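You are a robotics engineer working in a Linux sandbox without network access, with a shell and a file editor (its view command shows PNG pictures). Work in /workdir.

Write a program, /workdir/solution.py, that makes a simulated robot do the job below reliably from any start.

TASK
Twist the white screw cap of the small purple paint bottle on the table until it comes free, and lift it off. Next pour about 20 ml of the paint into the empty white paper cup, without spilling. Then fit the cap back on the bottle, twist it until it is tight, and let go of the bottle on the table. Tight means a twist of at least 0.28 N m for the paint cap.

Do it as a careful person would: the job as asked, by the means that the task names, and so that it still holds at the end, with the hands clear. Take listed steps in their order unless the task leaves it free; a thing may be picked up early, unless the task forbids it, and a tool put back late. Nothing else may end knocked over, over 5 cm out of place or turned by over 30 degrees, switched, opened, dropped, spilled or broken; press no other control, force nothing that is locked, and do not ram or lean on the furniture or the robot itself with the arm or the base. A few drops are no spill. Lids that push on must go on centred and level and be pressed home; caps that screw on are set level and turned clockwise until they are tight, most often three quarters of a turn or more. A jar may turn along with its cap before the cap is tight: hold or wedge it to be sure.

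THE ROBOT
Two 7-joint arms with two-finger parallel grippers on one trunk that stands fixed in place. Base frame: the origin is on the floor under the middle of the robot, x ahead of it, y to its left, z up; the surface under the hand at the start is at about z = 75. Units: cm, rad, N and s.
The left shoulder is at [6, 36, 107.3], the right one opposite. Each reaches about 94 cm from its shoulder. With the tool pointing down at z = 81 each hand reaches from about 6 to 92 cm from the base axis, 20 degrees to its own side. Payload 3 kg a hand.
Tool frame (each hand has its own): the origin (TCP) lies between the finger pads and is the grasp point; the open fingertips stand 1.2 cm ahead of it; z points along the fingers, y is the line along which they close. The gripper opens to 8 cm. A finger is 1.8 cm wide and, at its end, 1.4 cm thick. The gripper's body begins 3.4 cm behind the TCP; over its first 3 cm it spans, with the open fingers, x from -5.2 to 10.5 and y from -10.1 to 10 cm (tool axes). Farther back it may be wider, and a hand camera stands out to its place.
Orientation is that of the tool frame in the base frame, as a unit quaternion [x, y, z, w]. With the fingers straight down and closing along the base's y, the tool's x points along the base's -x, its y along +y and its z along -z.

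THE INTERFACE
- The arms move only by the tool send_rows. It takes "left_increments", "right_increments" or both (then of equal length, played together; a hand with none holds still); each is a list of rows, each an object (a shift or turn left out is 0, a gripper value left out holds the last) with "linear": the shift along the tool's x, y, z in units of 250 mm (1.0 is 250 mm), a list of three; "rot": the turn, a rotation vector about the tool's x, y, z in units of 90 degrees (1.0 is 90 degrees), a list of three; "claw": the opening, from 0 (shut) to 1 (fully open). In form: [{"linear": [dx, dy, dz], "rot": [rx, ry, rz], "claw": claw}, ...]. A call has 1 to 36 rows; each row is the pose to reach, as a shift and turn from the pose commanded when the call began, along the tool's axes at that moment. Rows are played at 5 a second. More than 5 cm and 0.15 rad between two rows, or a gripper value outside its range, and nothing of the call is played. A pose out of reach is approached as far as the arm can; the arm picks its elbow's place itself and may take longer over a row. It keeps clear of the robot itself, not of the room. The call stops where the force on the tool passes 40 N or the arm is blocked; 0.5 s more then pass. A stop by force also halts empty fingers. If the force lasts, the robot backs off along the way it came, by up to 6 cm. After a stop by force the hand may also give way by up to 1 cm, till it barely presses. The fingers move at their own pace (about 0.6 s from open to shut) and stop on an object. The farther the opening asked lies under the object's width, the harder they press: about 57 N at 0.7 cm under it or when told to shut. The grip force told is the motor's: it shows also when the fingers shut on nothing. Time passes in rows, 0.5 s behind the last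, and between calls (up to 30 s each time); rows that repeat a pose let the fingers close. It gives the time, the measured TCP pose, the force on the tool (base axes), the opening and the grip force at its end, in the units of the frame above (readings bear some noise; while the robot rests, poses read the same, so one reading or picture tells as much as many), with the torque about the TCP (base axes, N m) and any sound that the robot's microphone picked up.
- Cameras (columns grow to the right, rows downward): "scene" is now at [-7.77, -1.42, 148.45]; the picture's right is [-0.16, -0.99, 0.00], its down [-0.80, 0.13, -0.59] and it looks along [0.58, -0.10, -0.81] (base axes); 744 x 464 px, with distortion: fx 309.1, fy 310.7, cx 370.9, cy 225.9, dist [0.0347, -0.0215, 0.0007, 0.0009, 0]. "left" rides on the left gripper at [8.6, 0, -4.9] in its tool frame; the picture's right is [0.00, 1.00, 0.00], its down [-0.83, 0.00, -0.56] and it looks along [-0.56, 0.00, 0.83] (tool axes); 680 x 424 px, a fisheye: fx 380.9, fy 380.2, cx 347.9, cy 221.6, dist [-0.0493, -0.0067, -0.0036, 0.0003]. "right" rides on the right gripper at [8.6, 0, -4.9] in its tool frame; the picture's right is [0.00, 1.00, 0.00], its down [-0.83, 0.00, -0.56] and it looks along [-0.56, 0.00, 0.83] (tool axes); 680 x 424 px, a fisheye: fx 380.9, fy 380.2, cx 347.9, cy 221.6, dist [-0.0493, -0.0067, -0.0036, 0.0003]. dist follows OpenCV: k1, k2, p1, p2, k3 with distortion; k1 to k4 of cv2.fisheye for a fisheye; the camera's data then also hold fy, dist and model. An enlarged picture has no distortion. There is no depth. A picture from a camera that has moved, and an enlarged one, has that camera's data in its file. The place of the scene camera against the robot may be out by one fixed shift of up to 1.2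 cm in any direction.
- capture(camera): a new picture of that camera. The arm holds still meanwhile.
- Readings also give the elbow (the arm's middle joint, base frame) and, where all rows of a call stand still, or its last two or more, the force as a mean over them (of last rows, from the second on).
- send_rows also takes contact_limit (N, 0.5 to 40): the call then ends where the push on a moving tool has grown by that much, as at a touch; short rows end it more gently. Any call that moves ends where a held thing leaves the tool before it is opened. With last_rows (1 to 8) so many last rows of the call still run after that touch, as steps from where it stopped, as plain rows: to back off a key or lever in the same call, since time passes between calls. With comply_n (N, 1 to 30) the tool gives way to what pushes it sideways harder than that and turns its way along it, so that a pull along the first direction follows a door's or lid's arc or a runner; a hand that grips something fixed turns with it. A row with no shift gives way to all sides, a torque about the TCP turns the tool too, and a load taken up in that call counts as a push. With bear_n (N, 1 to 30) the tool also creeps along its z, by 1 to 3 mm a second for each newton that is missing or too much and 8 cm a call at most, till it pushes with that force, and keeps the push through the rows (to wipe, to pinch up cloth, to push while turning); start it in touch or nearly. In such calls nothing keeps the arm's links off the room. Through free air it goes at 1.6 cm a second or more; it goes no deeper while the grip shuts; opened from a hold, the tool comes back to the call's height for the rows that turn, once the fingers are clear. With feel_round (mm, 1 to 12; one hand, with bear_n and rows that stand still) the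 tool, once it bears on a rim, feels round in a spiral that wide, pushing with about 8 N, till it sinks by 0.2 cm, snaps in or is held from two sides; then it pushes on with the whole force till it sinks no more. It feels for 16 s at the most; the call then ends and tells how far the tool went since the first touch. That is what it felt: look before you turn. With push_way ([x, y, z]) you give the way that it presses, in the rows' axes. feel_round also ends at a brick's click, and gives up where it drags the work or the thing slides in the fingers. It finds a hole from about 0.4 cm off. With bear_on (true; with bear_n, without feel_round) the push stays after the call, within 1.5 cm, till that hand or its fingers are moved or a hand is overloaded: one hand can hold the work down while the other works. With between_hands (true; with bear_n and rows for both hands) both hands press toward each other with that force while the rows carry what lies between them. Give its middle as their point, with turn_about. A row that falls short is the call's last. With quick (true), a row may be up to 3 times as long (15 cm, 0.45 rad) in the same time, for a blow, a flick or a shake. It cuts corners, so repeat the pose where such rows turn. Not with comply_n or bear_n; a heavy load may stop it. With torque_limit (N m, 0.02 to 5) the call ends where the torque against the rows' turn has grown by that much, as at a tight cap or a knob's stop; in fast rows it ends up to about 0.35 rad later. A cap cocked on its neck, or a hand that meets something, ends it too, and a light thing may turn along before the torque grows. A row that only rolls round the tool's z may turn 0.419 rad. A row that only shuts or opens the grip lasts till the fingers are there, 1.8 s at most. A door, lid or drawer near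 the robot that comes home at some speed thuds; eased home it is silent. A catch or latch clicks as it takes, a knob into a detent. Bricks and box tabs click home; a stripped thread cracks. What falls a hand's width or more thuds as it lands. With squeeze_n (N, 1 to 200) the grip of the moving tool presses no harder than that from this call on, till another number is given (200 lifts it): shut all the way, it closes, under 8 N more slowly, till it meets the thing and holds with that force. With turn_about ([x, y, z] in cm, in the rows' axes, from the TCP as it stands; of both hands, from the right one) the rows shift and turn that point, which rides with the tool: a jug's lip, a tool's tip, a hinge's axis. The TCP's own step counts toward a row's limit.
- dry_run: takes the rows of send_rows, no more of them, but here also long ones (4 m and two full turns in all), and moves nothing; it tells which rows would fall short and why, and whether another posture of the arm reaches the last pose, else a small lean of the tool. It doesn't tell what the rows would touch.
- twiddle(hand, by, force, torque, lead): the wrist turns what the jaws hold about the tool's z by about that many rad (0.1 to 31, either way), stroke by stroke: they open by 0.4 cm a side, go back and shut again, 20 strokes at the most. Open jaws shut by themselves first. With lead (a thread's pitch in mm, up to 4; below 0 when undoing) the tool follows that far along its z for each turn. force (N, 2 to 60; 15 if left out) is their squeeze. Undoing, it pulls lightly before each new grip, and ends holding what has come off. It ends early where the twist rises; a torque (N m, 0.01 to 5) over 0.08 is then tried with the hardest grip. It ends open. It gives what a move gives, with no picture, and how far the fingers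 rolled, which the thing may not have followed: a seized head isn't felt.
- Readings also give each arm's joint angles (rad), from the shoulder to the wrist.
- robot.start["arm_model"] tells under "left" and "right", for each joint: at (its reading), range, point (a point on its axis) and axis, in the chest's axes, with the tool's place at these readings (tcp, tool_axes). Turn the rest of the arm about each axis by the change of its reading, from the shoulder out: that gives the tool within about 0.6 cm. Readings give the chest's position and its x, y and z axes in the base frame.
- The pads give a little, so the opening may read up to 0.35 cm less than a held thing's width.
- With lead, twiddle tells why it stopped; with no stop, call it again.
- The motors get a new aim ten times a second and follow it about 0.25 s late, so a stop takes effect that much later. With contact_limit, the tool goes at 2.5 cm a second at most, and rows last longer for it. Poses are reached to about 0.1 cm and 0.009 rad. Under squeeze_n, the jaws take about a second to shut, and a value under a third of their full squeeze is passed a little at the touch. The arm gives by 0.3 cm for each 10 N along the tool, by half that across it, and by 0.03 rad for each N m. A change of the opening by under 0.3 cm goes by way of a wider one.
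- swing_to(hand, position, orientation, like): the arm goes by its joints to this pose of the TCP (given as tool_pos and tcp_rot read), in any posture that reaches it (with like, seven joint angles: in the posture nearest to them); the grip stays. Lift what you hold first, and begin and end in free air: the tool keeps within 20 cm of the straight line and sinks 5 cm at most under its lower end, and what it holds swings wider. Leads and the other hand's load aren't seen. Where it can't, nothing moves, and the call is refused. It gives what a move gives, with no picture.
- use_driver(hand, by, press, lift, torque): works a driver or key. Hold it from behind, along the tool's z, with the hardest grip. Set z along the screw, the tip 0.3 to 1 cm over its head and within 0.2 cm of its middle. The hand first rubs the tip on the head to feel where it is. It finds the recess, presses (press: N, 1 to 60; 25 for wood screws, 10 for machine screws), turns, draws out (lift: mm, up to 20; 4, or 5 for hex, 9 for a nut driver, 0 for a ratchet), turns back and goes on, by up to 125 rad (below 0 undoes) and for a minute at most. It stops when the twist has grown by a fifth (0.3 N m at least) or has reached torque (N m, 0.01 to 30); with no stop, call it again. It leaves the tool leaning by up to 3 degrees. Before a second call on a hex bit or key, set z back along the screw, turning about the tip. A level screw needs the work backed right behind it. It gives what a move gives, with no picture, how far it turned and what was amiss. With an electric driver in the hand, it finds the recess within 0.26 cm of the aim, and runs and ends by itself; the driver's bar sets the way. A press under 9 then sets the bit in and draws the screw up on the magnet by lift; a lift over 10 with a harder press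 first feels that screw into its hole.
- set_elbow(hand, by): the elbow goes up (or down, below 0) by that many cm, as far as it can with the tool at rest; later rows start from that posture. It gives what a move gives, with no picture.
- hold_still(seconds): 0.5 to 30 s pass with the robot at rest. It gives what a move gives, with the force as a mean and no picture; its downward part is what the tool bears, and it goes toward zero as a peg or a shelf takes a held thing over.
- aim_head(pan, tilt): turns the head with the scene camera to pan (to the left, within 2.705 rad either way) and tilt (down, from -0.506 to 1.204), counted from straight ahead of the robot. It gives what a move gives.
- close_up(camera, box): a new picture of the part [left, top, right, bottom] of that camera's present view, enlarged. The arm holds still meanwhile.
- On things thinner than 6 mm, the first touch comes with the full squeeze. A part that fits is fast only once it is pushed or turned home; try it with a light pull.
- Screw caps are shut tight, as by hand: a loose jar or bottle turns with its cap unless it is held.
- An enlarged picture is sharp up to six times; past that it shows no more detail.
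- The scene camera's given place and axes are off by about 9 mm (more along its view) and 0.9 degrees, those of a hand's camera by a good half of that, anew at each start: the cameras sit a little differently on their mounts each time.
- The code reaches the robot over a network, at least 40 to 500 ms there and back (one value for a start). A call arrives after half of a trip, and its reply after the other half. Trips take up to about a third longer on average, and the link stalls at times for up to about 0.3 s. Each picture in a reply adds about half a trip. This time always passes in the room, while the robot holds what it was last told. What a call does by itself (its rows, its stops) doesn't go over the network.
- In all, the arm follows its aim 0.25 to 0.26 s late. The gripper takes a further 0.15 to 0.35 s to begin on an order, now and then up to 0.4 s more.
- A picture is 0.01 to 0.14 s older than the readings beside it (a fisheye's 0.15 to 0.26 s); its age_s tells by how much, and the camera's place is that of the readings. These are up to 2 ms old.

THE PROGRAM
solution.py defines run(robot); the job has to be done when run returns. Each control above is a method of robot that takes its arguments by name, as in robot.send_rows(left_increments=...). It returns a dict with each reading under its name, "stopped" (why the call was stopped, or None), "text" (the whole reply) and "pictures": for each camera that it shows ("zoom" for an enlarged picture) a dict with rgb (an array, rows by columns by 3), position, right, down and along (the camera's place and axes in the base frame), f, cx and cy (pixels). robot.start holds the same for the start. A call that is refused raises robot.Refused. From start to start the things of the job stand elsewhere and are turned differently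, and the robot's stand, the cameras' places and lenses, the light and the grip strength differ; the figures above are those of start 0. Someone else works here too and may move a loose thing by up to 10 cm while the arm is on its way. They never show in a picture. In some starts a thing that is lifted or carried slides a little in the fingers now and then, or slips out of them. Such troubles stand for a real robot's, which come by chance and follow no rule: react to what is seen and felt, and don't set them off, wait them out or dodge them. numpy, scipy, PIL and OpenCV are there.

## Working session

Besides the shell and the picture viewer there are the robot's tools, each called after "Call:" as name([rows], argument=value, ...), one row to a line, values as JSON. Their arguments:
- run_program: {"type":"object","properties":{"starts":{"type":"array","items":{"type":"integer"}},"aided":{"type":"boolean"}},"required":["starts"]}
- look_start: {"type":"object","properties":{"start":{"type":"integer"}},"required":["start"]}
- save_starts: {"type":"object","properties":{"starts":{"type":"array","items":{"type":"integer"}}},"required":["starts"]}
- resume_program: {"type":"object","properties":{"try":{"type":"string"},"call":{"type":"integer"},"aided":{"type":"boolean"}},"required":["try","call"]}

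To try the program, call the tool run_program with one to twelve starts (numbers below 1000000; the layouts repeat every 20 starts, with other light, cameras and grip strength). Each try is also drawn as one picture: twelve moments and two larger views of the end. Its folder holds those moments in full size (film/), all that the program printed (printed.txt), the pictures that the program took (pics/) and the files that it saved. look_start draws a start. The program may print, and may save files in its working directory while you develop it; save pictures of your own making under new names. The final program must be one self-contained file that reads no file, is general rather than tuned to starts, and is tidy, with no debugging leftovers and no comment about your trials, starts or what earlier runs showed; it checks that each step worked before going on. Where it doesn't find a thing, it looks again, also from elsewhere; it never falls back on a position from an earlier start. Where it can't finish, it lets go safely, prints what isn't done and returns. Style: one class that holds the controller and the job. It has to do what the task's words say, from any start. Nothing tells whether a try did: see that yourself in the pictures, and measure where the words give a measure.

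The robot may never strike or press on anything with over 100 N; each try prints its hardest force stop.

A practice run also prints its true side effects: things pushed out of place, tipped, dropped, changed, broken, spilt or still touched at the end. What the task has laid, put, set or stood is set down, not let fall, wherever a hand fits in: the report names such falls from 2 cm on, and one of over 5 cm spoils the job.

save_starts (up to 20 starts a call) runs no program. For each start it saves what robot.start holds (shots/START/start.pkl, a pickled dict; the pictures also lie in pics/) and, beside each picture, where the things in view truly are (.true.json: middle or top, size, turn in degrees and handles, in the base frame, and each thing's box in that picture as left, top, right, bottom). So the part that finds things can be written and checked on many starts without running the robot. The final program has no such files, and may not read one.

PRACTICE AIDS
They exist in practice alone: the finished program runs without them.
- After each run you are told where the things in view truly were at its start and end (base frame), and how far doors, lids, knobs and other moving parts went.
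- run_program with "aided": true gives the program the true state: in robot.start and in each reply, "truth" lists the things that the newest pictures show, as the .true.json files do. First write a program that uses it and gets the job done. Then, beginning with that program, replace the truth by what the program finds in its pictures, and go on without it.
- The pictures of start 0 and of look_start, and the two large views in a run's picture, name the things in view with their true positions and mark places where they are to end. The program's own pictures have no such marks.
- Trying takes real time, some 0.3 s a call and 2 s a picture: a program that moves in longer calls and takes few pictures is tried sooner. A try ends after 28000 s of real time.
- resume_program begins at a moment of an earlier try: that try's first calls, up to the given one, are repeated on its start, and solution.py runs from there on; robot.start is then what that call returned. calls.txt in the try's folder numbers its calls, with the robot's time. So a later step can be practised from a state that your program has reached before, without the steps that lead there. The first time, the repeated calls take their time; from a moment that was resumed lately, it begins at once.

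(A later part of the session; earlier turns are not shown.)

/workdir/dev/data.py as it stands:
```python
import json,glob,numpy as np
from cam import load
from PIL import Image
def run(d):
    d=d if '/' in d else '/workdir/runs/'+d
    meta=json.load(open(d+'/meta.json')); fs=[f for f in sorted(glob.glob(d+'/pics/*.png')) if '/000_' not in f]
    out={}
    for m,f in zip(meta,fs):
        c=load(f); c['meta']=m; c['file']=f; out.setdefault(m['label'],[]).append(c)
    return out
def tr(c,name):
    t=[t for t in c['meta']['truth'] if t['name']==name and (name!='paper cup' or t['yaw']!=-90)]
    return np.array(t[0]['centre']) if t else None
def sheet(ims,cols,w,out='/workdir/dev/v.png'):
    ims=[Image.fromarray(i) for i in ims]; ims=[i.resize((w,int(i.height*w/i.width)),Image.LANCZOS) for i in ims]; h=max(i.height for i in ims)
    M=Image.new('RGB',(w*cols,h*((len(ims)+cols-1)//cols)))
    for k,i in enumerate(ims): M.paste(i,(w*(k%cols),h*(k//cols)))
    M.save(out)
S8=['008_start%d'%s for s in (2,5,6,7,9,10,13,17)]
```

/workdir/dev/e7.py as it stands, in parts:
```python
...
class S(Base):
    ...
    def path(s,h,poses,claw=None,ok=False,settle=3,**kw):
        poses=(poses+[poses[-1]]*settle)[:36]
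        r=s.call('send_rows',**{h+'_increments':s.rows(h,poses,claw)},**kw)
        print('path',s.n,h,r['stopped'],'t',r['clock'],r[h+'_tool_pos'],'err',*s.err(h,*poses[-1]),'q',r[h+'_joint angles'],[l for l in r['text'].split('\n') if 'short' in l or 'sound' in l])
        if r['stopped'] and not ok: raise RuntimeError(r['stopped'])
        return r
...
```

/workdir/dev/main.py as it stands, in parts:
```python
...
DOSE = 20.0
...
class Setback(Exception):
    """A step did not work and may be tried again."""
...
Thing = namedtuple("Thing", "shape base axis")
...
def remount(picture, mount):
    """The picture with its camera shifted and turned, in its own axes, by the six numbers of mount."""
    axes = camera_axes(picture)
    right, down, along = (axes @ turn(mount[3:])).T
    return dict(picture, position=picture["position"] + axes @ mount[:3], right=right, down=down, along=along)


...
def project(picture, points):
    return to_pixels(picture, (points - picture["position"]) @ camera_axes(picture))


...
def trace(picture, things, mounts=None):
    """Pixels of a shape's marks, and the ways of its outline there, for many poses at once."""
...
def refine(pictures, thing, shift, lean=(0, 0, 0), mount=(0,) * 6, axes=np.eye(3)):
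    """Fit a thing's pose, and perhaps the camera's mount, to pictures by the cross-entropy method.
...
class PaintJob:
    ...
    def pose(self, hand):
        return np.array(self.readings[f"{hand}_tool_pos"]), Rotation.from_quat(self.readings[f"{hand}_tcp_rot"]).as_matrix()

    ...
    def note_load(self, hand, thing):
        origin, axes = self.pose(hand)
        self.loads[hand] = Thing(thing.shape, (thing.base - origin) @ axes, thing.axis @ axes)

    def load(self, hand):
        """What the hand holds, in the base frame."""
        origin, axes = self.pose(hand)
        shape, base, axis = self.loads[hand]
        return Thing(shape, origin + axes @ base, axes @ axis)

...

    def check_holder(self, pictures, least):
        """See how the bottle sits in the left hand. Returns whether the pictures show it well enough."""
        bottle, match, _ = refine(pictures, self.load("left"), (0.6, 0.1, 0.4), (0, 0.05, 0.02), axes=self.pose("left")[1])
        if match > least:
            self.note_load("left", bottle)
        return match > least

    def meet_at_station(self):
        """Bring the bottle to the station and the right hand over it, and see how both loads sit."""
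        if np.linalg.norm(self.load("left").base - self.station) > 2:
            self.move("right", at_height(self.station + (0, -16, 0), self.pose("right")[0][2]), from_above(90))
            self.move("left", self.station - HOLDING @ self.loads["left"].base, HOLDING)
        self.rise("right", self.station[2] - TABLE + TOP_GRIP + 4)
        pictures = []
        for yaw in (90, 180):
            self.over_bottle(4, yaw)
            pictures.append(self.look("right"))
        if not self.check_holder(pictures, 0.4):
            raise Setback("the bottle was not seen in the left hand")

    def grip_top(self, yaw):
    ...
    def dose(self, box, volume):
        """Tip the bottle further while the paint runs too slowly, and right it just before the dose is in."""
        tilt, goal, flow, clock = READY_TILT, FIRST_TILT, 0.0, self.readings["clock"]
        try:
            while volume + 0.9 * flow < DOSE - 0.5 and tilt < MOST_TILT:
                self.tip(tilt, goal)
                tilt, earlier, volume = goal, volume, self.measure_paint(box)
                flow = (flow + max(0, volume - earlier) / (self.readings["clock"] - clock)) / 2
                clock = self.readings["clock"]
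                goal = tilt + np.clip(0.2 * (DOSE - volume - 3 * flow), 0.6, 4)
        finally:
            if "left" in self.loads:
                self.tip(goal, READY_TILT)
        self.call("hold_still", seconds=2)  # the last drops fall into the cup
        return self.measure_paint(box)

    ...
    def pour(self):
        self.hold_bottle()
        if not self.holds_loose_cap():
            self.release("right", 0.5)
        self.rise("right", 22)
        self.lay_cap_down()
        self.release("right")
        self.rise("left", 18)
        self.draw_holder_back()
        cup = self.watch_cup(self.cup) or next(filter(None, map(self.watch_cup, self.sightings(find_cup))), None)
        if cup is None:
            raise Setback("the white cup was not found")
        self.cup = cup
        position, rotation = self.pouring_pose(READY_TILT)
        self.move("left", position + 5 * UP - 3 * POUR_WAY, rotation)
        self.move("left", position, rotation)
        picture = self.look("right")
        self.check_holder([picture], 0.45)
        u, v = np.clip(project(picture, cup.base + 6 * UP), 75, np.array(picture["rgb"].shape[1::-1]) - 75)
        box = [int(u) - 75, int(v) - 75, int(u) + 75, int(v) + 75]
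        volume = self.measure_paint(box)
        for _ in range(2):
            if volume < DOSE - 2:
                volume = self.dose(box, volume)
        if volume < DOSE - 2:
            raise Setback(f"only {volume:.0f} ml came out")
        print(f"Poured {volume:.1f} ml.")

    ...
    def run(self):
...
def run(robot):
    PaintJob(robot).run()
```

View /workdir/runs/010_start2/film.png

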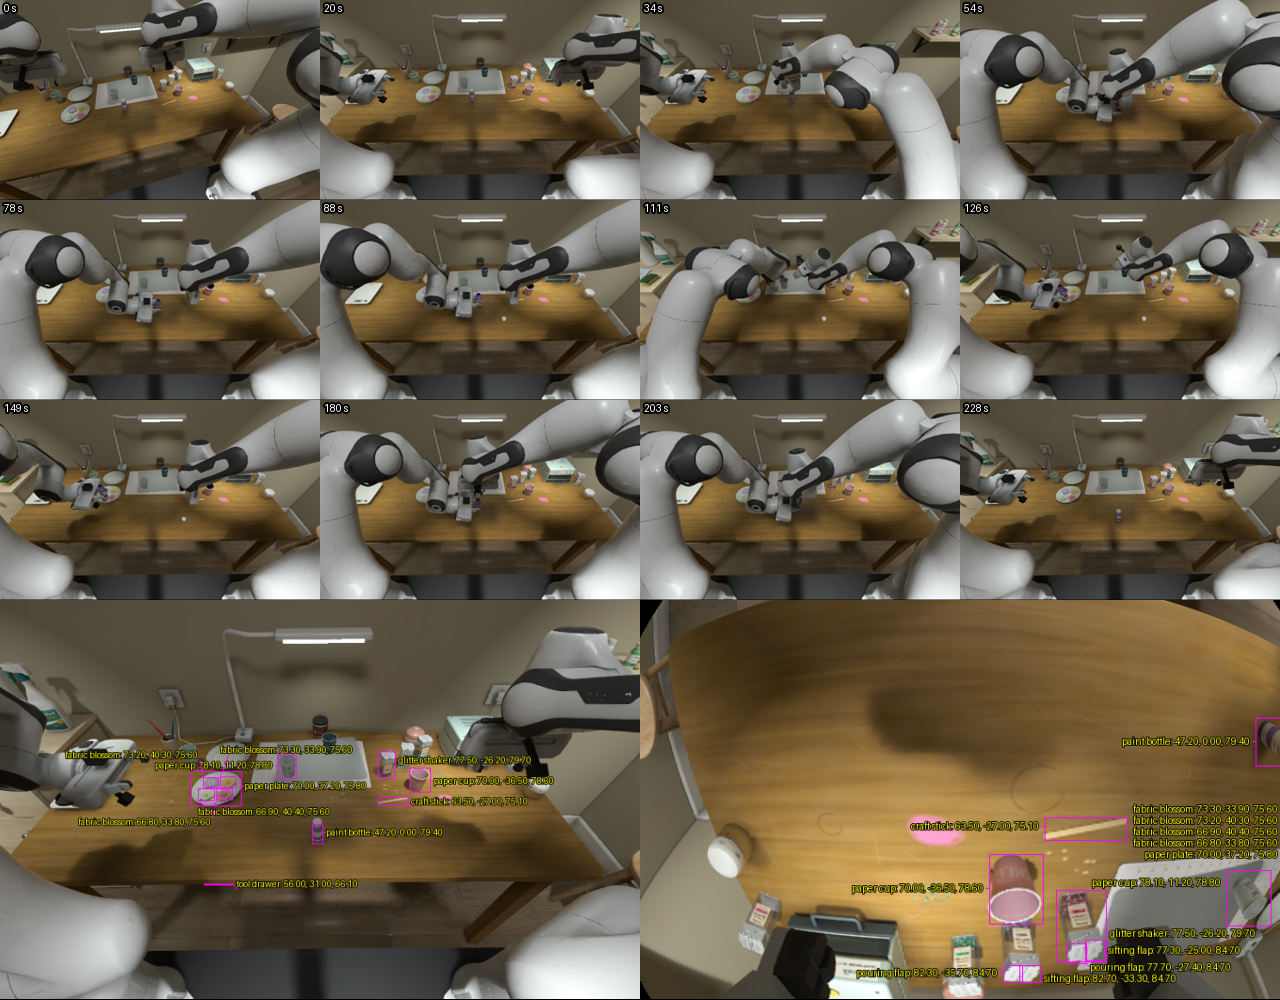

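```bash
cd /workdir; for s in 7 13; do echo == $s; grep -E "FIT (survey|pick|check|fetch)|VOL|GAP|PIC (meet|check)|stopped|screw_on" runs/010_start$s/log.txt | cut -c1-200; done; grep -n "squeeze\|9\.0\|8\.9\|TOP" dev/e7.py dev/base.py | head -20; cat dev/slide.py
```

```text
== 7
   FIT survey_bottle paint bottle [ 57.54 -10.14  75.  ] [0. 0. 1.] d [ 1.04 -0.14  0.  ] 0.76 [ 0.61  0.24 -0.42 -0.01  0.01  0.01] ERR [-0.06 -0.04  0.  ]
   FIT pick_up paint bottle [ 57.54 -10.14  75.  ] [0. 0. 1.] d [-0.  0.  0.] 0.81  ERR [-0.06 -0.04  0.  ]
30 53.6 PIC check_top_grip [('bottle', [47.1, 0.0, 88.9], 1), ('cup', [76.6, -9.7, 78.8], 0), ('cap', [47.0, 0.0, 92.9], 1)]
   FIT check_top_grip paint bottle [47.11  0.03 84.51] [-0.01 -0.01  1.  ] d [-0.04 -0.04 -0.01] 0.69  ERR [-0.03 -0.03  0.01]
40 87.0 lay_cap_down/set_down/touch r [47.2, -15.99, 76.33] q [ 0.3  0.4  0.1  2.5 -0.2  0.2 -1. ] w 2.61 3.25 F [0.4, -0.1, 0.6] T -0.01 stopped in row 11 (right hand): the force on the tool changed 
   FIT check_holder paint bottle [78.48 -3.34 84.18] [-0.22 -0.79  0.57] d [-0.72 -0.69 -0.42] 0.72  ERR [-0.39 -0.62 -0.1 ]
   VOL 0.0 floor 0.36 tilt 55.1
   VOL 0.0 floor 0.36 tilt 73.3
   VOL 6.2 floor 0.36 tilt 77.2
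   VOL 10.3 floor 0.36 tilt 78.5
   VOL 10.6 floor 0.36 tilt 78.6
   VOL 11.6 floor 0.36 tilt 79.9
   VOL 12.9 floor 0.36 tilt 81.0
   VOL 15.6 floor 0.36 tilt 81.8
   VOL 17.9 floor 0.36 tilt 81.6
   VOL 18.3 floor 0.36 tilt 55.5
   FIT fetch_cap paint cap [ 47.11 -16.    67.38] [0. 0. 1.] d [-0.09 -0.1   0.  ] 0.82  ERR [-0.09 -0.1   0.08]
   FIT pick_up paint cap [ 47.1  -16.03  67.38] [0. 0. 1.] d [-0.02 -0.03  0.  ] 0.71  ERR [-0.1  -0.13  0.08]
90 166.9 PIC meet_at_station [('bottle', [47.9, 0.4, 88.4], 0), ('cup', [76.6, -9.7, 78.8], 0), ('cap', [48.4, 0.4, 96.8], 6)]
92 171.1 PIC meet_at_station [('bottle', [47.9, 0.4, 88.4], 0), ('cup', [76.6, -9.7, 78.8], 0), ('cap', [48.2, 0.4, 96.9], 6)]
   FIT check_holder paint bottle [47.76  0.3  84.03] [0.01 0.   1.  ] d [ 0.68  0.33 -0.55] 0.59  ERR [-0.11 -0.09  0.03]
94 174.7 PIC check_top_grip [('bottle', [47.9, 0.4, 88.4], 0), ('cup', [76.6, -9.7, 78.8], 0), ('cap', [47.8, 0.3, 95.4], 1)]
   FIT check_top_grip paint cap [47.69  0.35 87.04] [ 0.01 -0.    1.  ] d [-0.09 -0.04  0.04] 0.51  ERR [-0.05  0.01  0.04]
97 181.9 close_bottle/seat_cap/touch r [47.88, 0.38, 93.16] q [-0.4  0.5  1.1  2.2 -0.6  0.9 -3.2] w 2.58 3.24 F [0.4, 0.7, -0.6] T 0.0 stopped in row 17 (right hand): the force on the tool changed by
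   GAP 0.31
   GAP 0.31
98 189.7 close_bottle/screw_on/roll r [47.85, 0.34, 92.93] q [ 0.2  0.3  0.6  2.2 -0.2  0.8  0.1] w 2.58 3.24 F [-2.2, 1.7, -0.1] T 0.01 
99 192.3 close_bottle/screw_on/roll r [47.81, 0.43, 92.87] q [ 0.3  0.2  0.4  2.2 -0.1  0.7  1. ] w 2.58 3.24 F [-1.9, -0.4, 0.1] T -0.18 stopped in row 10 (right hand): the torque grew by the amount 
100 193.2 close_bottle/screw_on/roll r [47.82, 0.43, 92.86] q [ 0.3  0.2  0.4  2.2 -0.1  0.7  1. ] w 2.58 3.24 F [-0.7, -2.1, 0.4] T 0.16 
101 194.0 close_bottle/screw_on/roll r [47.81, 0.47, 92.85] q [ 0.3  0.2  0.4  2.2 -0.1  0.7  1. ] w 2.58 3.24 F [0.0, -1.2, 0.3] T 0.36 
102 195.0 close_bottle/screw_on/roll r [47.78, 0.46, 92.86] q [ 0.3  0.2  0.4  2.2 -0.1  0.7  1.1] w 2.58 3.24 F [-0.9, -1.3, -0.4] T 0.42 
103 195.8 close_bottle/screw_on/roll r [47.78, 0.48, 92.85] q [ 0.3  0.2  0.4  2.2 -0.1  0.7  1.1] w 2.58 3.24 F [-0.5, -0.8, 1.0] T 0.39 
104 196.7 close_bottle/screw_on/roll r [47.77, 0.48, 92.84] q [ 0.3  0.2  0.4  2.2 -0.1  0.7  1.2] w 2.58 3.24 F [0.4, -1.3, 0.0] T 0.45 
110 209.0 stand_bottle/set_down/touch r [47.15, 0.08, 84.03] q [ 0.4  0.4  0.3  2.2 -0.2  0.5  1.2] w 2.58 7.98 F [0.1, -0.5, -0.3] T 0.02 stopped in row 9 (right hand): the force on the tool changed 
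== 13
   FIT survey_bottle paint bottle [60.98  0.15 75.  ] [0. 0. 1.] d [-0.02 -0.35  0.  ] 0.84 [-0.16  0.3   1.09 -0.01 -0.   -0.  ] ERR [-0.02 -0.05  0.  ]
   FIT pick_up paint bottle [60.99  0.15 75.  ] [0. 0. 1.] d [ 0.01 -0.    0.  ] 0.88  ERR [-0.01 -0.05  0.  ]
31 61.1 PIC check_top_grip [('bottle', [47.1, 0.0, 88.9], 1), ('cup', [84.4, 13.6, 78.8], 0), ('cap', [47.0, -0.1, 92.9], 1)]
   FIT check_top_grip paint bottle [47.09 -0.1  84.46] [-0.   -0.01  1.  ] d [-0.03 -0.07  0.01] 0.78  ERR [-0.01 -0.13 -0.04]
42 97.4 lay_cap_down/set_down/touch r [46.9, -16.02, 76.35] q [ 0.5  0.4 -0.   2.5  0.1  0.2 -1.2] w 2.58 3.22 F [1.1, 0.7, -0.8] T 0.0 stopped in row 11 (right hand): the force on the tool changed by
   FIT check_holder paint bottle [86.63 20.45 84.01] [-0.26 -0.79  0.55] d [-0.35 -0.31 -0.61] 0.45  ERR [-0.21 -0.25 -0.47]
   VOL 0.0 floor 0.34 tilt 60.4
   VOL 0.0 floor 0.34 tilt 77.9
   VOL 7.1 floor 0.34 tilt 82.5
   VOL 9.6 floor 0.34 tilt 83.6
   VOL 11.9 floor 0.34 tilt 84.6
   VOL 14.9 floor 0.34 tilt 85.2
   VOL 15.5 floor 0.34 tilt 86.1
   VOL 17.6 floor 0.34 tilt 86.3
   VOL 19.3 floor 0.34 tilt 87.7
   VOL 20.3 floor 0.34 tilt 59.9
   FIT fetch_cap paint cap [ 46.89 -16.09  67.38] [0. 0. 1.] d [-0.01  0.11  0.  ] 0.81  ERR [-0.01 -0.09  0.08]
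   FIT pick_up paint cap [ 46.88 -16.09  67.38] [0. 0. 1.] d [-0.01 -0.    0.  ] 0.74  ERR [-0.02 -0.09  0.08]
92 186.2 PIC meet_at_station [('bottle', [47.0, 0.1, 88.9], 1), ('cup', [84.4, 13.6, 78.8], 0), ('cap', [47.0, 0.2, 97.0], 0)]
94 190.7 PIC meet_at_station [('bottle', [47.0, 0.1, 88.9], 1), ('cup', [84.4, 13.6, 78.8], 0), ('cap', [46.9, -0.2, 96.7], 0)]
   FIT check_holder paint bottle [46.9   0.04 84.5 ] [ 0.01 -0.01  1.  ] d [-0.02  0.04  0.06] 0.61  ERR [-0.07 -0.1   0.  ]
96 194.8 PIC check_top_grip [('bottle', [47.0, 0.1, 88.9], 1), ('cup', [84.4, 13.6, 78.8], 0), ('cap', [47.0, -0.4, 95.9], 1)]
   FIT check_top_grip paint cap [46.97 -0.23 87.52] [ 0.01 -0.02  1.  ] d [-0.01 -0.11 -0.02] 0.53  ERR [0.01 0.02 0.02]
98 201.3 close_bottle/seat_cap/touch r [47.0, 0.14, 93.7] q [ 0.5  0.2  0.2  2.2 -0.   0.7 -3.5] w 2.55 3.23 F [0.2, 0.1, 1.0] T -0.02 stopped in row 17 (right hand): the force on the tool changed by 
   GAP 0.3
   GAP 0.3
99 209.4 close_bottle/screw_on/roll r [46.92, 0.12, 93.49] q [ 0.8  0.2 -0.   2.2  0.   0.7 -0. ] w 2.55 3.23 F [-1.5, -2.7, 1.2] T 0.03 
100 212.2 close_bottle/screw_on/roll r [46.91, 0.14, 93.46] q [ 0.9  0.2 -0.2  2.2  0.1  0.7  0.8] w 2.55 3.18 F [-0.9, -0.3, -0.5] T -0.22 stopped in row 10 (right hand): the torque grew by the amoun
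101 213.3 close_bottle/screw_on/roll r [46.92, 0.16, 93.44] q [ 0.9  0.2 -0.2  2.2  0.1  0.7  0.9] w 2.55 3.18 F [-0.1, 0.2, 0.2] T 0.24 
102 214.4 close_bottle/screw_on/roll r [46.87, 0.13, 93.42] q [ 0.9  0.2 -0.2  2.2  0.1  0.7  0.9] w 2.55 3.18 F [-1.1, 0.5, -0.5] T 0.29 
103 215.4 close_bottle/screw_on/roll r [46.9, 0.13, 93.46] q [ 0.9  0.2 -0.2  2.2  0.1  0.7  1. ] w 2.55 3.18 F [-1.2, -0.1, -0.1] T 0.37 
104 216.4 close_bottle/screw_on/roll r [46.89, 0.11, 93.45] q [ 0.9  0.2 -0.2  2.2  0.1  0.7  1. ] w 2.55 3.17 F [0.1, -1.0, 0.7] T 0.31 
105 217.4 close_bottle/screw_on/roll r [46.9, 0.08, 93.46] q [ 0.9  0.2 -0.2  2.2  0.1  0.7  1. ] w 2.55 3.15 F [0.0, -1.1, -0.2] T 0.25 
106 218.5 close_bottle/screw_on/roll r [46.9, 0.08, 93.46] q [ 0.9  0.2 -0.2  2.2  0.1  0.7  1.1] w 2.55 3.15 F [1.3, -1.0, -0.6] T 0.38 
107 219.5 close_bottle/screw_on/roll r [46.92, 0.07, 93.46] q [ 0.9  0.2 -0.2  2.2  0.1  0.7  1.1] w 2.55 3.15 F [1.0, 0.6, 1.0] T 0.41 
108 220.5 close_bottle/screw_on/roll r [46.92, 0.07, 93.46] q [ 0.9  0.2 -0.2  2.2  0.1  0.7  1.2] w 2.55 3.15 F [0.3, 1.2, -0.8] T 0.49 
114 234.0 stand_bottle/set_down/touch r [47.08, 0.01, 84.06] q [ 0.9  0.4 -0.2  2.2  0.1  0.5  1.1] w 2.54 8.01 F [-0.3, -0.2, -0.7] T -0.01 stopped in row 10 (right hand): the force on the tool chang
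dev/e7.py:43:    s.grip('right',0,squeeze_n=200)
dev/e7.py:52:    s.grip('left',0,squeeze_n=200)
import json,sys,numpy as np
from scipy.spatial.transform import Rotation as Rot
np.set_printoptions(precision=2,suppress=True,linewidth=160)
for d in sys.argv[1:]:
    print(d); last=None
    for m in json.load(open(d+'/meta.json')):
        if m['label']==last: continue
        last=m['label']; o=''
        for t in m['truth']:
            if t['name']=='paper cup': continue
            h='right' if t['name']=='paint cap' else 'left'
            for h in (['right'] if t['name']=='paint cap' else ['right','left']):
                R=Rot.from_quat(m[h+'_tcp_rot']).as_matrix(); q=R.T@(np.array(t['centre'])-m[h+'_tool_pos'])
                if np.linalg.norm(q)<6: o+=f" {t['name'][6:]}@{h[0]} {q} t{t['tilt']}"
        print('  ',m['label'],m['right_width'],m['left_width'],o)
```

```bash
cd /workdir; sed -n '36,42p;84,90p' runs/010_start2/calls.txt | cut -c1-300; ls runs/010_start2 runs/010_start2/pics runs/010_start2/film
```

```text
36 71.1 s send_rows
37 72.5 s send_rows
38 77.8 s send_rows
39 79.2 s send_rows
40 81.8 s send_rows
41 83.2 s send_rows
42 85.4 s send_rows
84 140.6 s send_rows
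85 142.2 s send_rows
86 143.8 s send_rows
87 145.1 s send_rows
88 146.7 s send_rows
89 149.1 s send_rows
90 150.5 s send_rows
runs/010_start2:
calls.txt
film
film.png
log.txt
meta.json
pics
printed.txt
solution.py

runs/010_start2/film:
00_0s.png
01_20s.png
02_34s.png
03_54s.png
04_78s.png
05_88s.png
06_111s.png
07_126s.png
08_149s.png
09_180s.png
10_203s.png
11_228s.png

runs/010_start2/pics:
000_left.json
000_left.png
000_right.json
000_right.png
000_scene.json
000_scene.png
006_zoom.json
006_zoom.png
012_zoom.json
012_zoom.png
017_right.json
017_right.png
020_right.json
020_right.png
022_right.json
022_right.png
025_right.json
025_right.png
029_right.json
029_right.png
037_right.json
037_right.png
061_right.json
061_right.png
063_right.json
063_right.png
067_right.json
067_right.png
068_zoom.json
068_zoom.png
070_zoom.json
070_zoom.png
072_zoom.json
072_zoom.png
074_zoom.json
074_zoom.png
077_zoom.json
077_zoom.png
079_zoom.json
079_zoom.png
081_zoom.json
081_zoom.png
083_zoom.json
083_zoom.png
085_zoom.json
085_zoom.png
089_zoom.json
089_zoom.png
094_right.json
094_right.png
097_right.json
097_right.png
099_right.json
099_right.png
102_right.json
102_right.png
113_right.json
113_right.png
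115_right.json
115_right.png
117_right.json
117_right.png
121_right.json
121_right.png
130_right.json
130_right.png
133_right.json
133_right.png
135_right.json
135_right.png
156_right.json
156_right.png
```

```bash
cd /workdir/dev; cat cam.py | head -30; cat > t7.py <<'E'
import sys; sys.path.insert(0,'/workdir/dev')
import main as M, numpy as np, cv2
from data import *
from scipy.spatial.transform import Rotation as R
np.set_printoptions(precision=2,suppress=True,linewidth=170)
def draw(c,things,sc=2,box=None):
    im=cv2.resize(c['rgb'],None,fx=sc,fy=sc,interpolation=cv2.INTER_CUBIC).copy()
    for t,col in zip(things,[(0,255,0),(255,0,0),(255,255,0)]):
        px,_=M.trace(c,t)
        for (u,v),m in zip(px[0],t.shape):
            if m[5]: cv2.circle(im,(int(u*sc+sc/2),int(v*sc+sc/2)),1,col,-1)
    if box:
        u,v=M.project(c,things[0].base+things[0].shape[:,0].mean()*things[0].axis)*sc
        u=int(np.clip(u,box,im.shape[1]-box)); v=int(np.clip(v,box,im.shape[0]-box)); im=im[v-box:v+box,u-box:u+box]
    return im
if __name__=='__main__':
  ims=[]
  for s in (2,7,13):
    P=run('010_start%d'%s); c=P['pour'][0]; m=c['meta']; c=M.remount(c,np.array(m['mount']))
    ax=R.from_quat(m['left_tcp_rot']).as_matrix(); axis=-ax[:,0]; true=M.Thing(M.OPEN_BOTTLE,tr(c,'paint bottle')-4.4*axis,axis)
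    print(s,(true.base-m['left_tool_pos'])@ax)
    for sh,le in (((0.6,0.1,0.4),(0,0.05,0.02)),((0.6,0.05,0.05),(0,0,0)),((0.6,0.1,0.2),(0,0,0))):
        t,mm,_=M.refine([c],true,sh,le,axes=ax); print(sh,(t.base-true.base)@ax,t.axis@ax,mm)
        if le[1]: t0=t
    ims+= [draw(c,[true],3,220),draw(c,[t0],3,220)]
  sheet(ims[::2]+ims[1::2],3,440)
E
python t7.py
```

```text
import numpy as np, json, cv2
from PIL import Image
def load(f):
    c=json.load(open(f.replace('.png','.json')))
    c={k:(np.array(v) if isinstance(v,list) else v) for k,v in c.items()}
    c['rgb']=np.array(Image.open(f).convert('RGB')); return c
def proj(c,P):
    d=np.asarray(P,float)-c['position']; x,y,z=d@c['right'],d@c['down'],d@c['along']
    m=c.get('model')
    if m=='fisheye':
        r=np.hypot(x,y)+1e-9; t=np.arctan2(r,z); k=c['dist']; t=t*(1+k[0]*t**2+k[1]*t**4+k[2]*t**6+k[3]*t**8); a,b=x*t/r,y*t/r
    else:
        a,b=x/z,y/z
        if m=='radial':
            k1,k2,p1,p2,k3=c['dist']; r2=a*a+b*b; g=1+k1*r2+k2*r2**2+k3*r2**3
            a,b=a*g+2*p1*a*b+p2*(r2+2*a*a),b*g+p1*(r2+2*b*b)+2*p2*a*b
    return np.stack([c['cx']+c['f']*a,c['cy']+c.get('fy',c['f'])*b],-1)
def circ(c,r,n=72):
    t=np.linspace(0,2*np.pi,n,endpoint=False); return np.asarray(c)+r*np.stack([np.cos(t),np.sin(t),0*t],1)
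def dots(im,uv,col,sc=1):
    for u,v in uv: cv2.circle(im,(int(round((u+.5)*sc-.5)),int(round((v+.5)*sc-.5))),1,col,-1)
2 [ 4.05 -0.06 -0.02]
(0.6, 0.1, 0.4) [-0.32 -0.56  0.26] [-1.    0.07 -0.01] 0.6621680505120398
(0.6, 0.05, 0.05) [ 0.11 -0.09  0.18] [-1. -0. -0.] 0.5494089029404309
(0.6, 0.1, 0.2) [ 0.48 -0.24  0.24] [-1. -0. -0.] 0.57851314453872
7 [ 4.07  0.03 -0.07]
(0.6, 0.1, 0.4) [-0.64 -0.82  0.4 ] [-0.99  0.1  -0.03] 0.7184970985251639
(0.6, 0.05, 0.05) [-0.24 -0.1   0.17] [-1.  0.  0.] 0.5704572052612221
(0.6, 0.1, 0.2) [ 0.09 -0.23  0.22] [-1.  0.  0.] 0.594374886979409
13 [ 3.89  0.04 -0.09]
(0.6, 0.1, 0.4) [-0.15 -0.61  0.55] [-1.    0.06 -0.04] 0.4387712761704296
(0.6, 0.05, 0.05) [-0.14 -0.06  0.18] [-1. -0. -0.] 0.33619859941173547
(0.6, 0.1, 0.2) [ 0.19 -0.23  0.27] [-1. -0. -0.] 0.3781994031929152
```

View /workdir/dev/v.png

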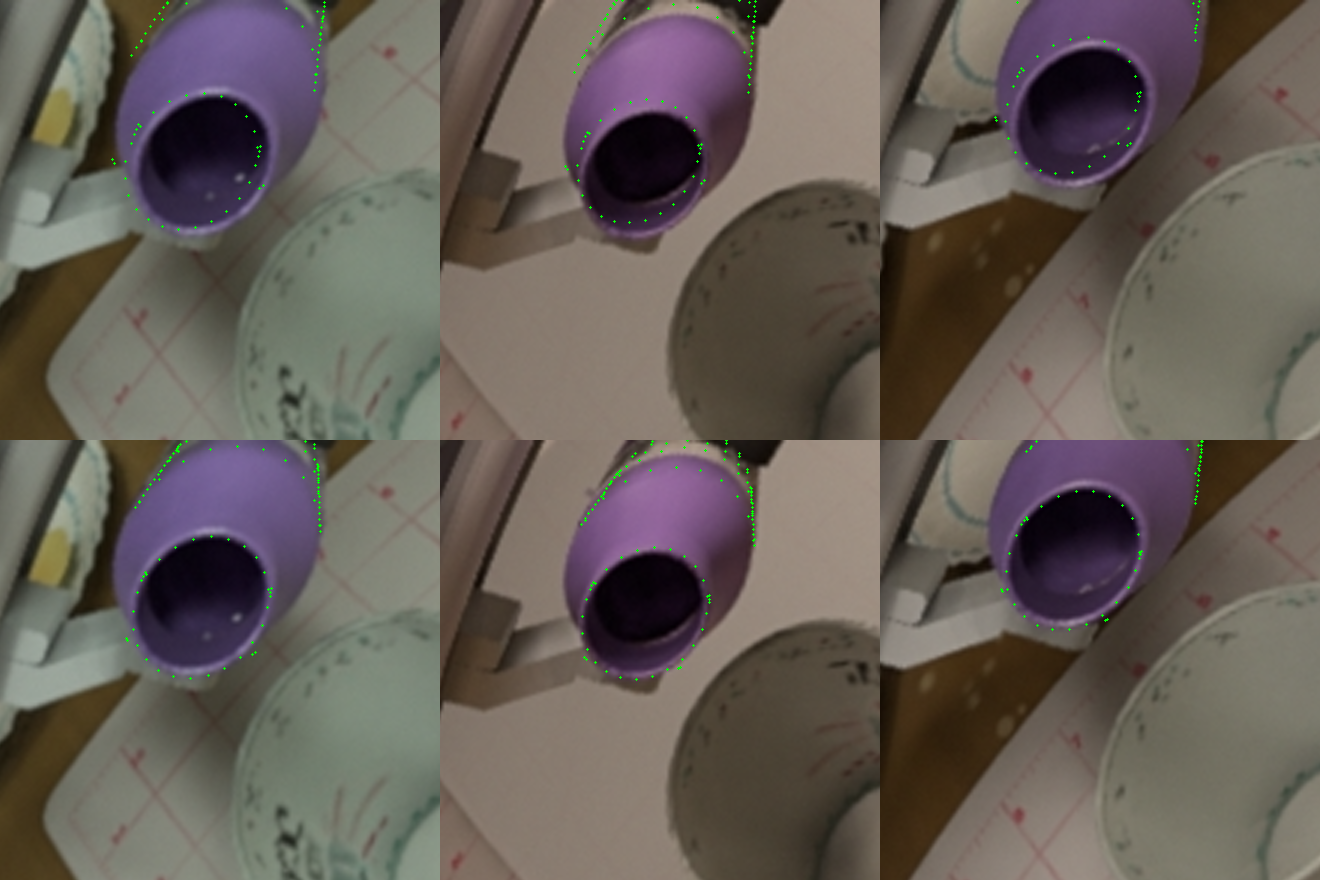

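```bash
cd /workdir; python - <<'E'
s=open('dev/main.py').read()
def rep(a,b):
    global s
    assert s.count(a)==1,a
    s=s.replace(a,b)
rep('''        self.check_holder([picture], 0.45)
''','')
rep('''    def check_holder(self, pictures, least):
        """See how the bottle sits in the left hand. Returns whether the pictures show it well enough."""
        bottle, match, _ = refine(pictures, self.load("left"), (0.6, 0.1, 0.4), (0, 0.05, 0.02), axes=self.pose("left")[1])
        if match > least:
            self.note_load("left", bottle)
        return match > least

''','')
rep('''        if not self.check_holder(pictures, 0.4):
            raise Setback("the bottle was not seen in the left hand")
''','''        bottle, match, _ = refine(pictures, self.load("left"), (0.6, 0.1, 0.4), (0, 0.04, 0), axes=self.pose("left")[1])
        if match < 0.4:
            raise Setback("the bottle was not seen in the left hand")
        self.note_load("left", bottle)
''')
rep("while volume + 0.9 * flow < DOSE - 0.5 and","while volume + 0.6 * flow < DOSE - 0.3 and")
open('dev/main.py','w').write(s)
E
cat dev/main.py dev/wrap.py > solution.py
```

```text
(no output)
```

Call:
run_program(starts=[20,21,23,24,25,26,28,29,30,31,32,34], aided=true)

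```text
start 20: the program ran to its end; ended at 301 s after 156 calls; force stops 0; side effects: none; picture: runs/011_start20/film.png
truly, at the start (base frame, cm): paint bottle middle [57.4, 15.2, 79.4], turned 109.0 degrees; paper cup middle [82.5, 6.8, 78.8], turned 58.0 degrees; paint cap middle [57.4, 15.2, 83.4], turned 109.0 degrees; lamp head middle [81.0, -7.5, 120.6], turned to 0.0 degrees (shut -40.0, open 40.0); sifting flap middle [67.3, -30.0, 84.7], turned to -0.0 degrees (shut 0.0, open 100.0); pouring flap middle [67.7, -32.5, 84.7], turned to -0.0 degrees (shut 0.0, open 100.0); fabric blossom middle [56.9, 35.4, 75.6], turned -90.0 degrees; craft stick middle [53.5, -32.0, 75.1], turned -78.0 degrees; glitter shaker middle [67.5, -31.2, 79.7], turned -82.0 degrees; paper plate middle [60.0, 32.2, 75.8], turned -90.0 degrees; fabric blossom middle [56.8, 28.8, 75.6], turned -65.0 degrees; fabric blossom middle [63.2, 35.3, 75.6], turned -40.0 degrees; fabric blossom middle [63.3, 28.9, 75.6], turned -15.0 degrees; craft mat middle [75.1, -2.4, 75.1], turned -90.0 degrees; frosted plastic sheet middle [77.5, -5.7, 75.2], turned -85.0 degrees; paper cup middle [75.5, 46.0, 78.6], turned -90.0 degrees
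truly, at the end (base frame, cm): paint bottle middle [47.0, -0.2, 79.4], turned 88.0 degrees; paper cup middle [82.5, 6.8, 78.8], turned 58.0 degrees; paper cup middle [60.0, -41.5, 78.6], turned -90.0 degrees; pouring flap middle [67.7, -32.5, 84.7], turned to -0.0 degrees (shut 0.0, open 100.0); sifting flap middle [67.3, -30.0, 84.7], turned to -0.0 degrees (shut 0.0, open 100.0); fabric blossom middle [56.9, 35.4, 75.6], turned -90.0 degrees; craft stick middle [53.5, -32.0, 75.1], turned -78.0 degrees; pouring flap middle [72.3, -40.8, 84.7], turned to -0.0 degrees (shut 0.0, open 100.0); fabric blossom middle [56.8, 28.8, 75.6], turned -65.0 degrees; sifting flap middle [72.7, -38.3, 84.7], turned to -0.0 degrees (shut 0.0, open 100.0); paper plate middle [60.0, 32.2, 75.8], turned -90.0 degrees; fabric blossom middle [63.2, 35.3, 75.6], turned -40.0 degrees; glitter shaker middle [67.5, -31.2, 79.7], turned -82.0 degrees; fabric blossom middle [63.3, 28.9, 75.6], turned -15.0 degrees; glitter shaker middle [72.5, -39.5, 79.7], turned -100.0 degrees; sifting flap middle [77.2, -46.3, 84.7], turned to -0.0 degrees (shut 0.0, open 100.0)
truly, parts that move: lamp head turns from -40 (shut) to 40 (open) degrees: 0 at the start, 0 to 0 on the way, 0 at the end; sifting flap turns from 0 (shut) to 100 (open) degrees: -0 at the start, -0 to -0 on the way, -0 at the end; pouring flap turns from 0 (shut) to 100 (open) degrees: -0 at the start, -0 to -0 on the way, -0 at the end; pouring flap turns from 0 (shut) to 100 (open) degrees: -0 at the start, -0 to -0 on the way, -0 at the end; sifting flap turns from 0 (shut) to 100 (open) degrees: -0 at the start, -0 to -0 on the way, -0 at the end; pouring flap turns from 0 (shut) to 100 (open) degrees: -0 at the start, -0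 to -0 on the way, -0 at the end; sifting flap turns from 0 (shut) to 100 (open) degrees: -0 at the start, -0 to -0 on the way, -0 at the end; sifting flap turns from 0 (shut) to 100 (open) degrees: -0 at the start, -0 to -0 on the way, -0 at the end
Setback: the right hand lost what it held.
Setback: the right hand lost what it held.
Poured 22.0 ml.
Setback: the right hand lost what it held.
The cap is tight: 0.44 N m after 254 degrees.
The job is done.

start 21: the program ran to its end; ended at 221 s after 117 calls; force stops 0; side effects: none; picture: runs/011_start21/film.png
truly, at the start (base frame, cm): paint bottle middle [62.6, 0.6, 79.4], turned 111.0 degrees; paper cup middle [88.2, 10.5, 78.8], turned 58.0 degrees; sifting flap middle [72.3, -25.0, 84.7], turned to -0.0 degrees (shut 0.0, open 100.0); pouring flap middle [72.7, -27.4, 84.7], turned to -0.0 degrees (shut 0.0, open 100.0); sifting flap middle [77.7, -33.3, 84.7], turned to -0.0 degrees (shut 0.0, open 100.0); glitter shaker middle [72.5, -26.2, 79.7], turned -82.0 degrees; pouring flap middle [77.3, -35.7, 84.7], turned to -0.0 degrees (shut 0.0, open 100.0); lamp head middle [86.0, -2.5, 120.6], turned to 0.0 degrees (shut -40.0, open 40.0); paint cap middle [62.6, 0.6, 83.4], turned 111.0 degrees; glitter shaker middle [77.5, -34.5, 79.7], turned -100.0 degrees; paper cup middle [65.0, -36.5, 78.6], turned -90.0 degrees; craft stick middle [58.5, -27.0, 75.1], turned -78.0 degrees; sifting flap middle [82.2, -41.3, 84.7], turned to -0.0 degrees (shut 0.0, open 100.0); pouring flap middle [82.8, -43.7, 84.7], turned to -0.0 degrees (shut 0.0, open 100.0); glitter shaker middle [82.5, -42.5, 79.7], turned -76.0 degrees; fabric blossom middle [61.8, 33.8, 75.6], turned -65.0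 degrees
truly, at the end (base frame, cm): paint bottle middle [46.9, 0.2, 79.4], turned 123.0 degrees; paper cup middle [88.2, 10.5, 78.8], turned 58.0 degrees; fabric blossom middle [61.9, 40.4, 75.6], turned -90.0 degrees; paper cup middle [65.0, -36.5, 78.6], turned -90.0 degrees; fabric blossom middle [61.8, 33.8, 75.6], turned -65.0 degrees; paper plate middle [65.0, 37.2, 75.8], turned -90.0 degrees; craft stick middle [58.5, -27.0, 75.1], turned -78.0 degrees; pouring flap middle [72.7, -27.4, 84.7], turned to -0.0 degrees (shut 0.0, open 100.0); fabric blossom middle [68.2, 40.3, 75.6], turned -40.0 degrees; sifting flap middle [72.3, -25.0, 84.7], turned to -0.0 degrees (shut 0.0, open 100.0); fabric blossom middle [68.3, 33.9, 75.6], turned -15.0 degrees; pouring flap middle [77.3, -35.7, 84.7], turned to -0.0 degrees (shut 0.0, open 100.0); sifting flap middle [77.7, -33.3, 84.7], turned to -0.0 degrees (shut 0.0, open 100.0); glitter shaker middle [72.5, -26.2, 79.7], turned -82.0 degrees; glitter shaker middle [77.5, -34.5, 79.7], turned -100.0 degrees; sifting flap middle [82.2, -41.3, 84.7], turned to -0.0 degrees (shut 0.0, open 100.0)
truly, parts that move: sifting flap turns from 0 (shut) to 100 (open) degrees: -0 at the start, -0 to -0 on the way, -0 at the end; pouring flap turns from 0 (shut) to 100 (open) degrees: -0 at the start, -0 to -0 on the way, -0 at the end; sifting flap turns from 0 (shut) to 100 (open) degrees: -0 at the start, -0 to -0 on the way, -0 at the end; pouring flap turns from 0 (shut) to 100 (open) degrees: -0 at the start, -0 to -0 on the way, -0 at the end; lamp head turns from -40 (shut) to 40 (open) degrees: 0 at the start, 0 to 0 on the way, 0 at the end; sifting flap turns from 0 (shut) to 100 (open) degrees: -0 at the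 start, -0 to -0 on the way, -0 at the end; pouring flap turns from 0 (shut) to 100 (open) degrees: -0 at the start, -0 to -0 on the way, -0 at the end; sifting flap turns from 0 (shut) to 100 (open) degrees: -0 at the start, -0 to -0 on the way, -0 at the end
Poured 22.0 ml.
The cap is tight: 0.45 N m after 254 degrees.
The job is done.

start 23: the program ran to its end; ended at 258 s after 116 calls; force stops 0; side effects: none; picture: runs/011_start23/film.png
truly, at the start (base frame, cm): paint bottle middle [50.8, -5.0, 79.4], turned -177.0 degrees; paper cup middle [73.2, -1.6, 78.8], turned 154.0 degrees; fabric blossom middle [63.3, 28.9, 75.6], turned -15.0 degrees; sifting flap middle [67.3, -30.0, 84.7], turned to -0.0 degrees (shut 0.0, open 100.0); fabric blossom middle [56.8, 28.8, 75.6], turned -65.0 degrees; pouring flap middle [67.7, -32.5, 84.7], turned to -0.0 degrees (shut 0.0, open 100.0); paper plate middle [60.0, 32.2, 75.8], turned -90.0 degrees; fabric blossom middle [63.2, 35.3, 75.6], turned -40.0 degrees; fabric blossom middle [56.9, 35.4, 75.6], turned -90.0 degrees; lamp head middle [81.0, -7.5, 120.6], turned to 0.0 degrees (shut -40.0, open 40.0); paint cap middle [50.8, -5.0, 83.4], turned -177.0 degrees; craft stick middle [53.5, -32.0, 75.1], turned -78.0 degrees; glitter shaker middle [67.5, -31.2, 79.7], turned -82.0 degrees; paper plate middle [79.5, 32.2, 75.8], turned -90.0 degrees; paper cup middle [60.0, -41.5, 78.6], turned -90.0 degrees; sifting flap middle [72.7, -38.3, 84.7], turned to -0.0 degrees (shut 0.0, open 100.0)
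truly, at the end (base frame, cm): paint bottle middle [47.0, 0.0, 79.4], turned -165.0 degrees; paper cup middle [73.2, -1.6, 78.8], turned 154.0 degrees; paper cup middle [60.0, -41.5, 78.6], turned -90.0 degrees; pouring flap middle [67.7, -32.5, 84.7], turned to -0.0 degrees (shut 0.0, open 100.0); sifting flap middle [67.3, -30.0, 84.7], turned to -0.0 degrees (shut 0.0, open 100.0); fabric blossom middle [56.9, 35.4, 75.6], turned -90.0 degrees; craft stick middle [53.5, -32.0, 75.1], turned -78.0 degrees; pouring flap middle [72.3, -40.8, 84.7], turned to -0.0 degrees (shut 0.0, open 100.0); sifting flap middle [72.7, -38.3, 84.7], turned to -0.0 degrees (shut 0.0, open 100.0); fabric blossom middle [56.8, 28.8, 75.6], turned -65.0 degrees; paper plate middle [60.0, 32.2, 75.8], turned -90.0 degrees; fabric blossom middle [63.2, 35.3, 75.6], turned -40.0 degrees; glitter shaker middle [67.5, -31.2, 79.7], turned -82.0 degrees; fabric blossom middle [63.3, 28.9, 75.6], turned -15.0 degrees; glitter shaker middle [72.5, -39.5, 79.7], turned -100.0 degrees; sifting flap middle [77.2, -46.3, 84.7], turned to -0.0 degrees (shut 0.0, open 100.0)
truly, parts that move: sifting flap turns from 0 (shut) to 100 (open) degrees: -0 at the start, -0 to -0 on the way, -0 at the end; pouring flap turns from 0 (shut) to 100 (open) degrees: -0 at the start, -0 to -0 on the way, -0 at the end; lamp head turns from -40 (shut) to 40 (open) degrees: 0 at the start, 0 to 0 on the way, 0 at the end; sifting flap turns from 0 (shut) to 100 (open) degrees: -0 at the start, -0 to -0 on the way, -0 at the end; pouring flap turns from 0 (shut) to 100 (open) degrees: -0 at the start, -0 to -0 on the way, -0 at the end; pouring flap turns from 0 (shut) to 100 (open) degrees: -0 at the start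, -0 to -0 on the way, -0 at the end; sifting flap turns from 0 (shut) to 100 (open) degrees: -0 at the start, -0 to -0 on the way, -0 at the end; sifting flap turns from 0 (shut) to 100 (open) degrees: -0 at the start, -0 to -0 on the way, -0 at the end
Poured 22.1 ml.
The cap is tight: 0.45 N m after 253 degrees.
The job is done.

start 24: the program ran to its end; ended at 244 s after 120 calls; force stops 0; side effects: none; picture: runs/011_start24/film.png
truly, at the start (base frame, cm): paint bottle middle [56.8, 7.2, 79.4], turned 128.0 degrees; paper cup middle [73.0, -18.6, 78.8], turned -152.0 degrees; sifting flap middle [72.3, -35.0, 84.7], turned to -0.0 degrees (shut 0.0, open 100.0); lamp head middle [86.0, -12.5, 120.6], turned to 0.0 degrees (shut -40.0, open 40.0); pouring flap middle [72.7, -37.5, 84.7], turned to -0.0 degrees (shut 0.0, open 100.0); glitter shaker middle [72.5, -36.2, 79.7], turned -82.0 degrees; sifting flap middle [77.7, -43.3, 84.7], turned to -0.0 degrees (shut 0.0, open 100.0); fabric blossom middle [61.9, 30.4, 75.6], turned -90.0 degrees; paint cap middle [56.8, 7.2, 83.4], turned 128.0 degrees; craft stick middle [58.5, -37.0, 75.1], turned -78.0 degrees; paper plate middle [65.0, 27.2, 75.8], turned -90.0 degrees; fabric blossom middle [61.8, 23.8, 75.6], turned -65.0 degrees; pouring flap middle [77.3, -45.8, 84.7], turned to -0.0 degrees (shut 0.0, open 100.0); fabric blossom middle [68.2, 30.3, 75.6], turned -40.0 degrees; paper cup middle [87.6, -15.2, 78.8], turned -90.0 degrees; fabric blossom middle [68.3, 23.9, 75.6], turned -15.0 degrees
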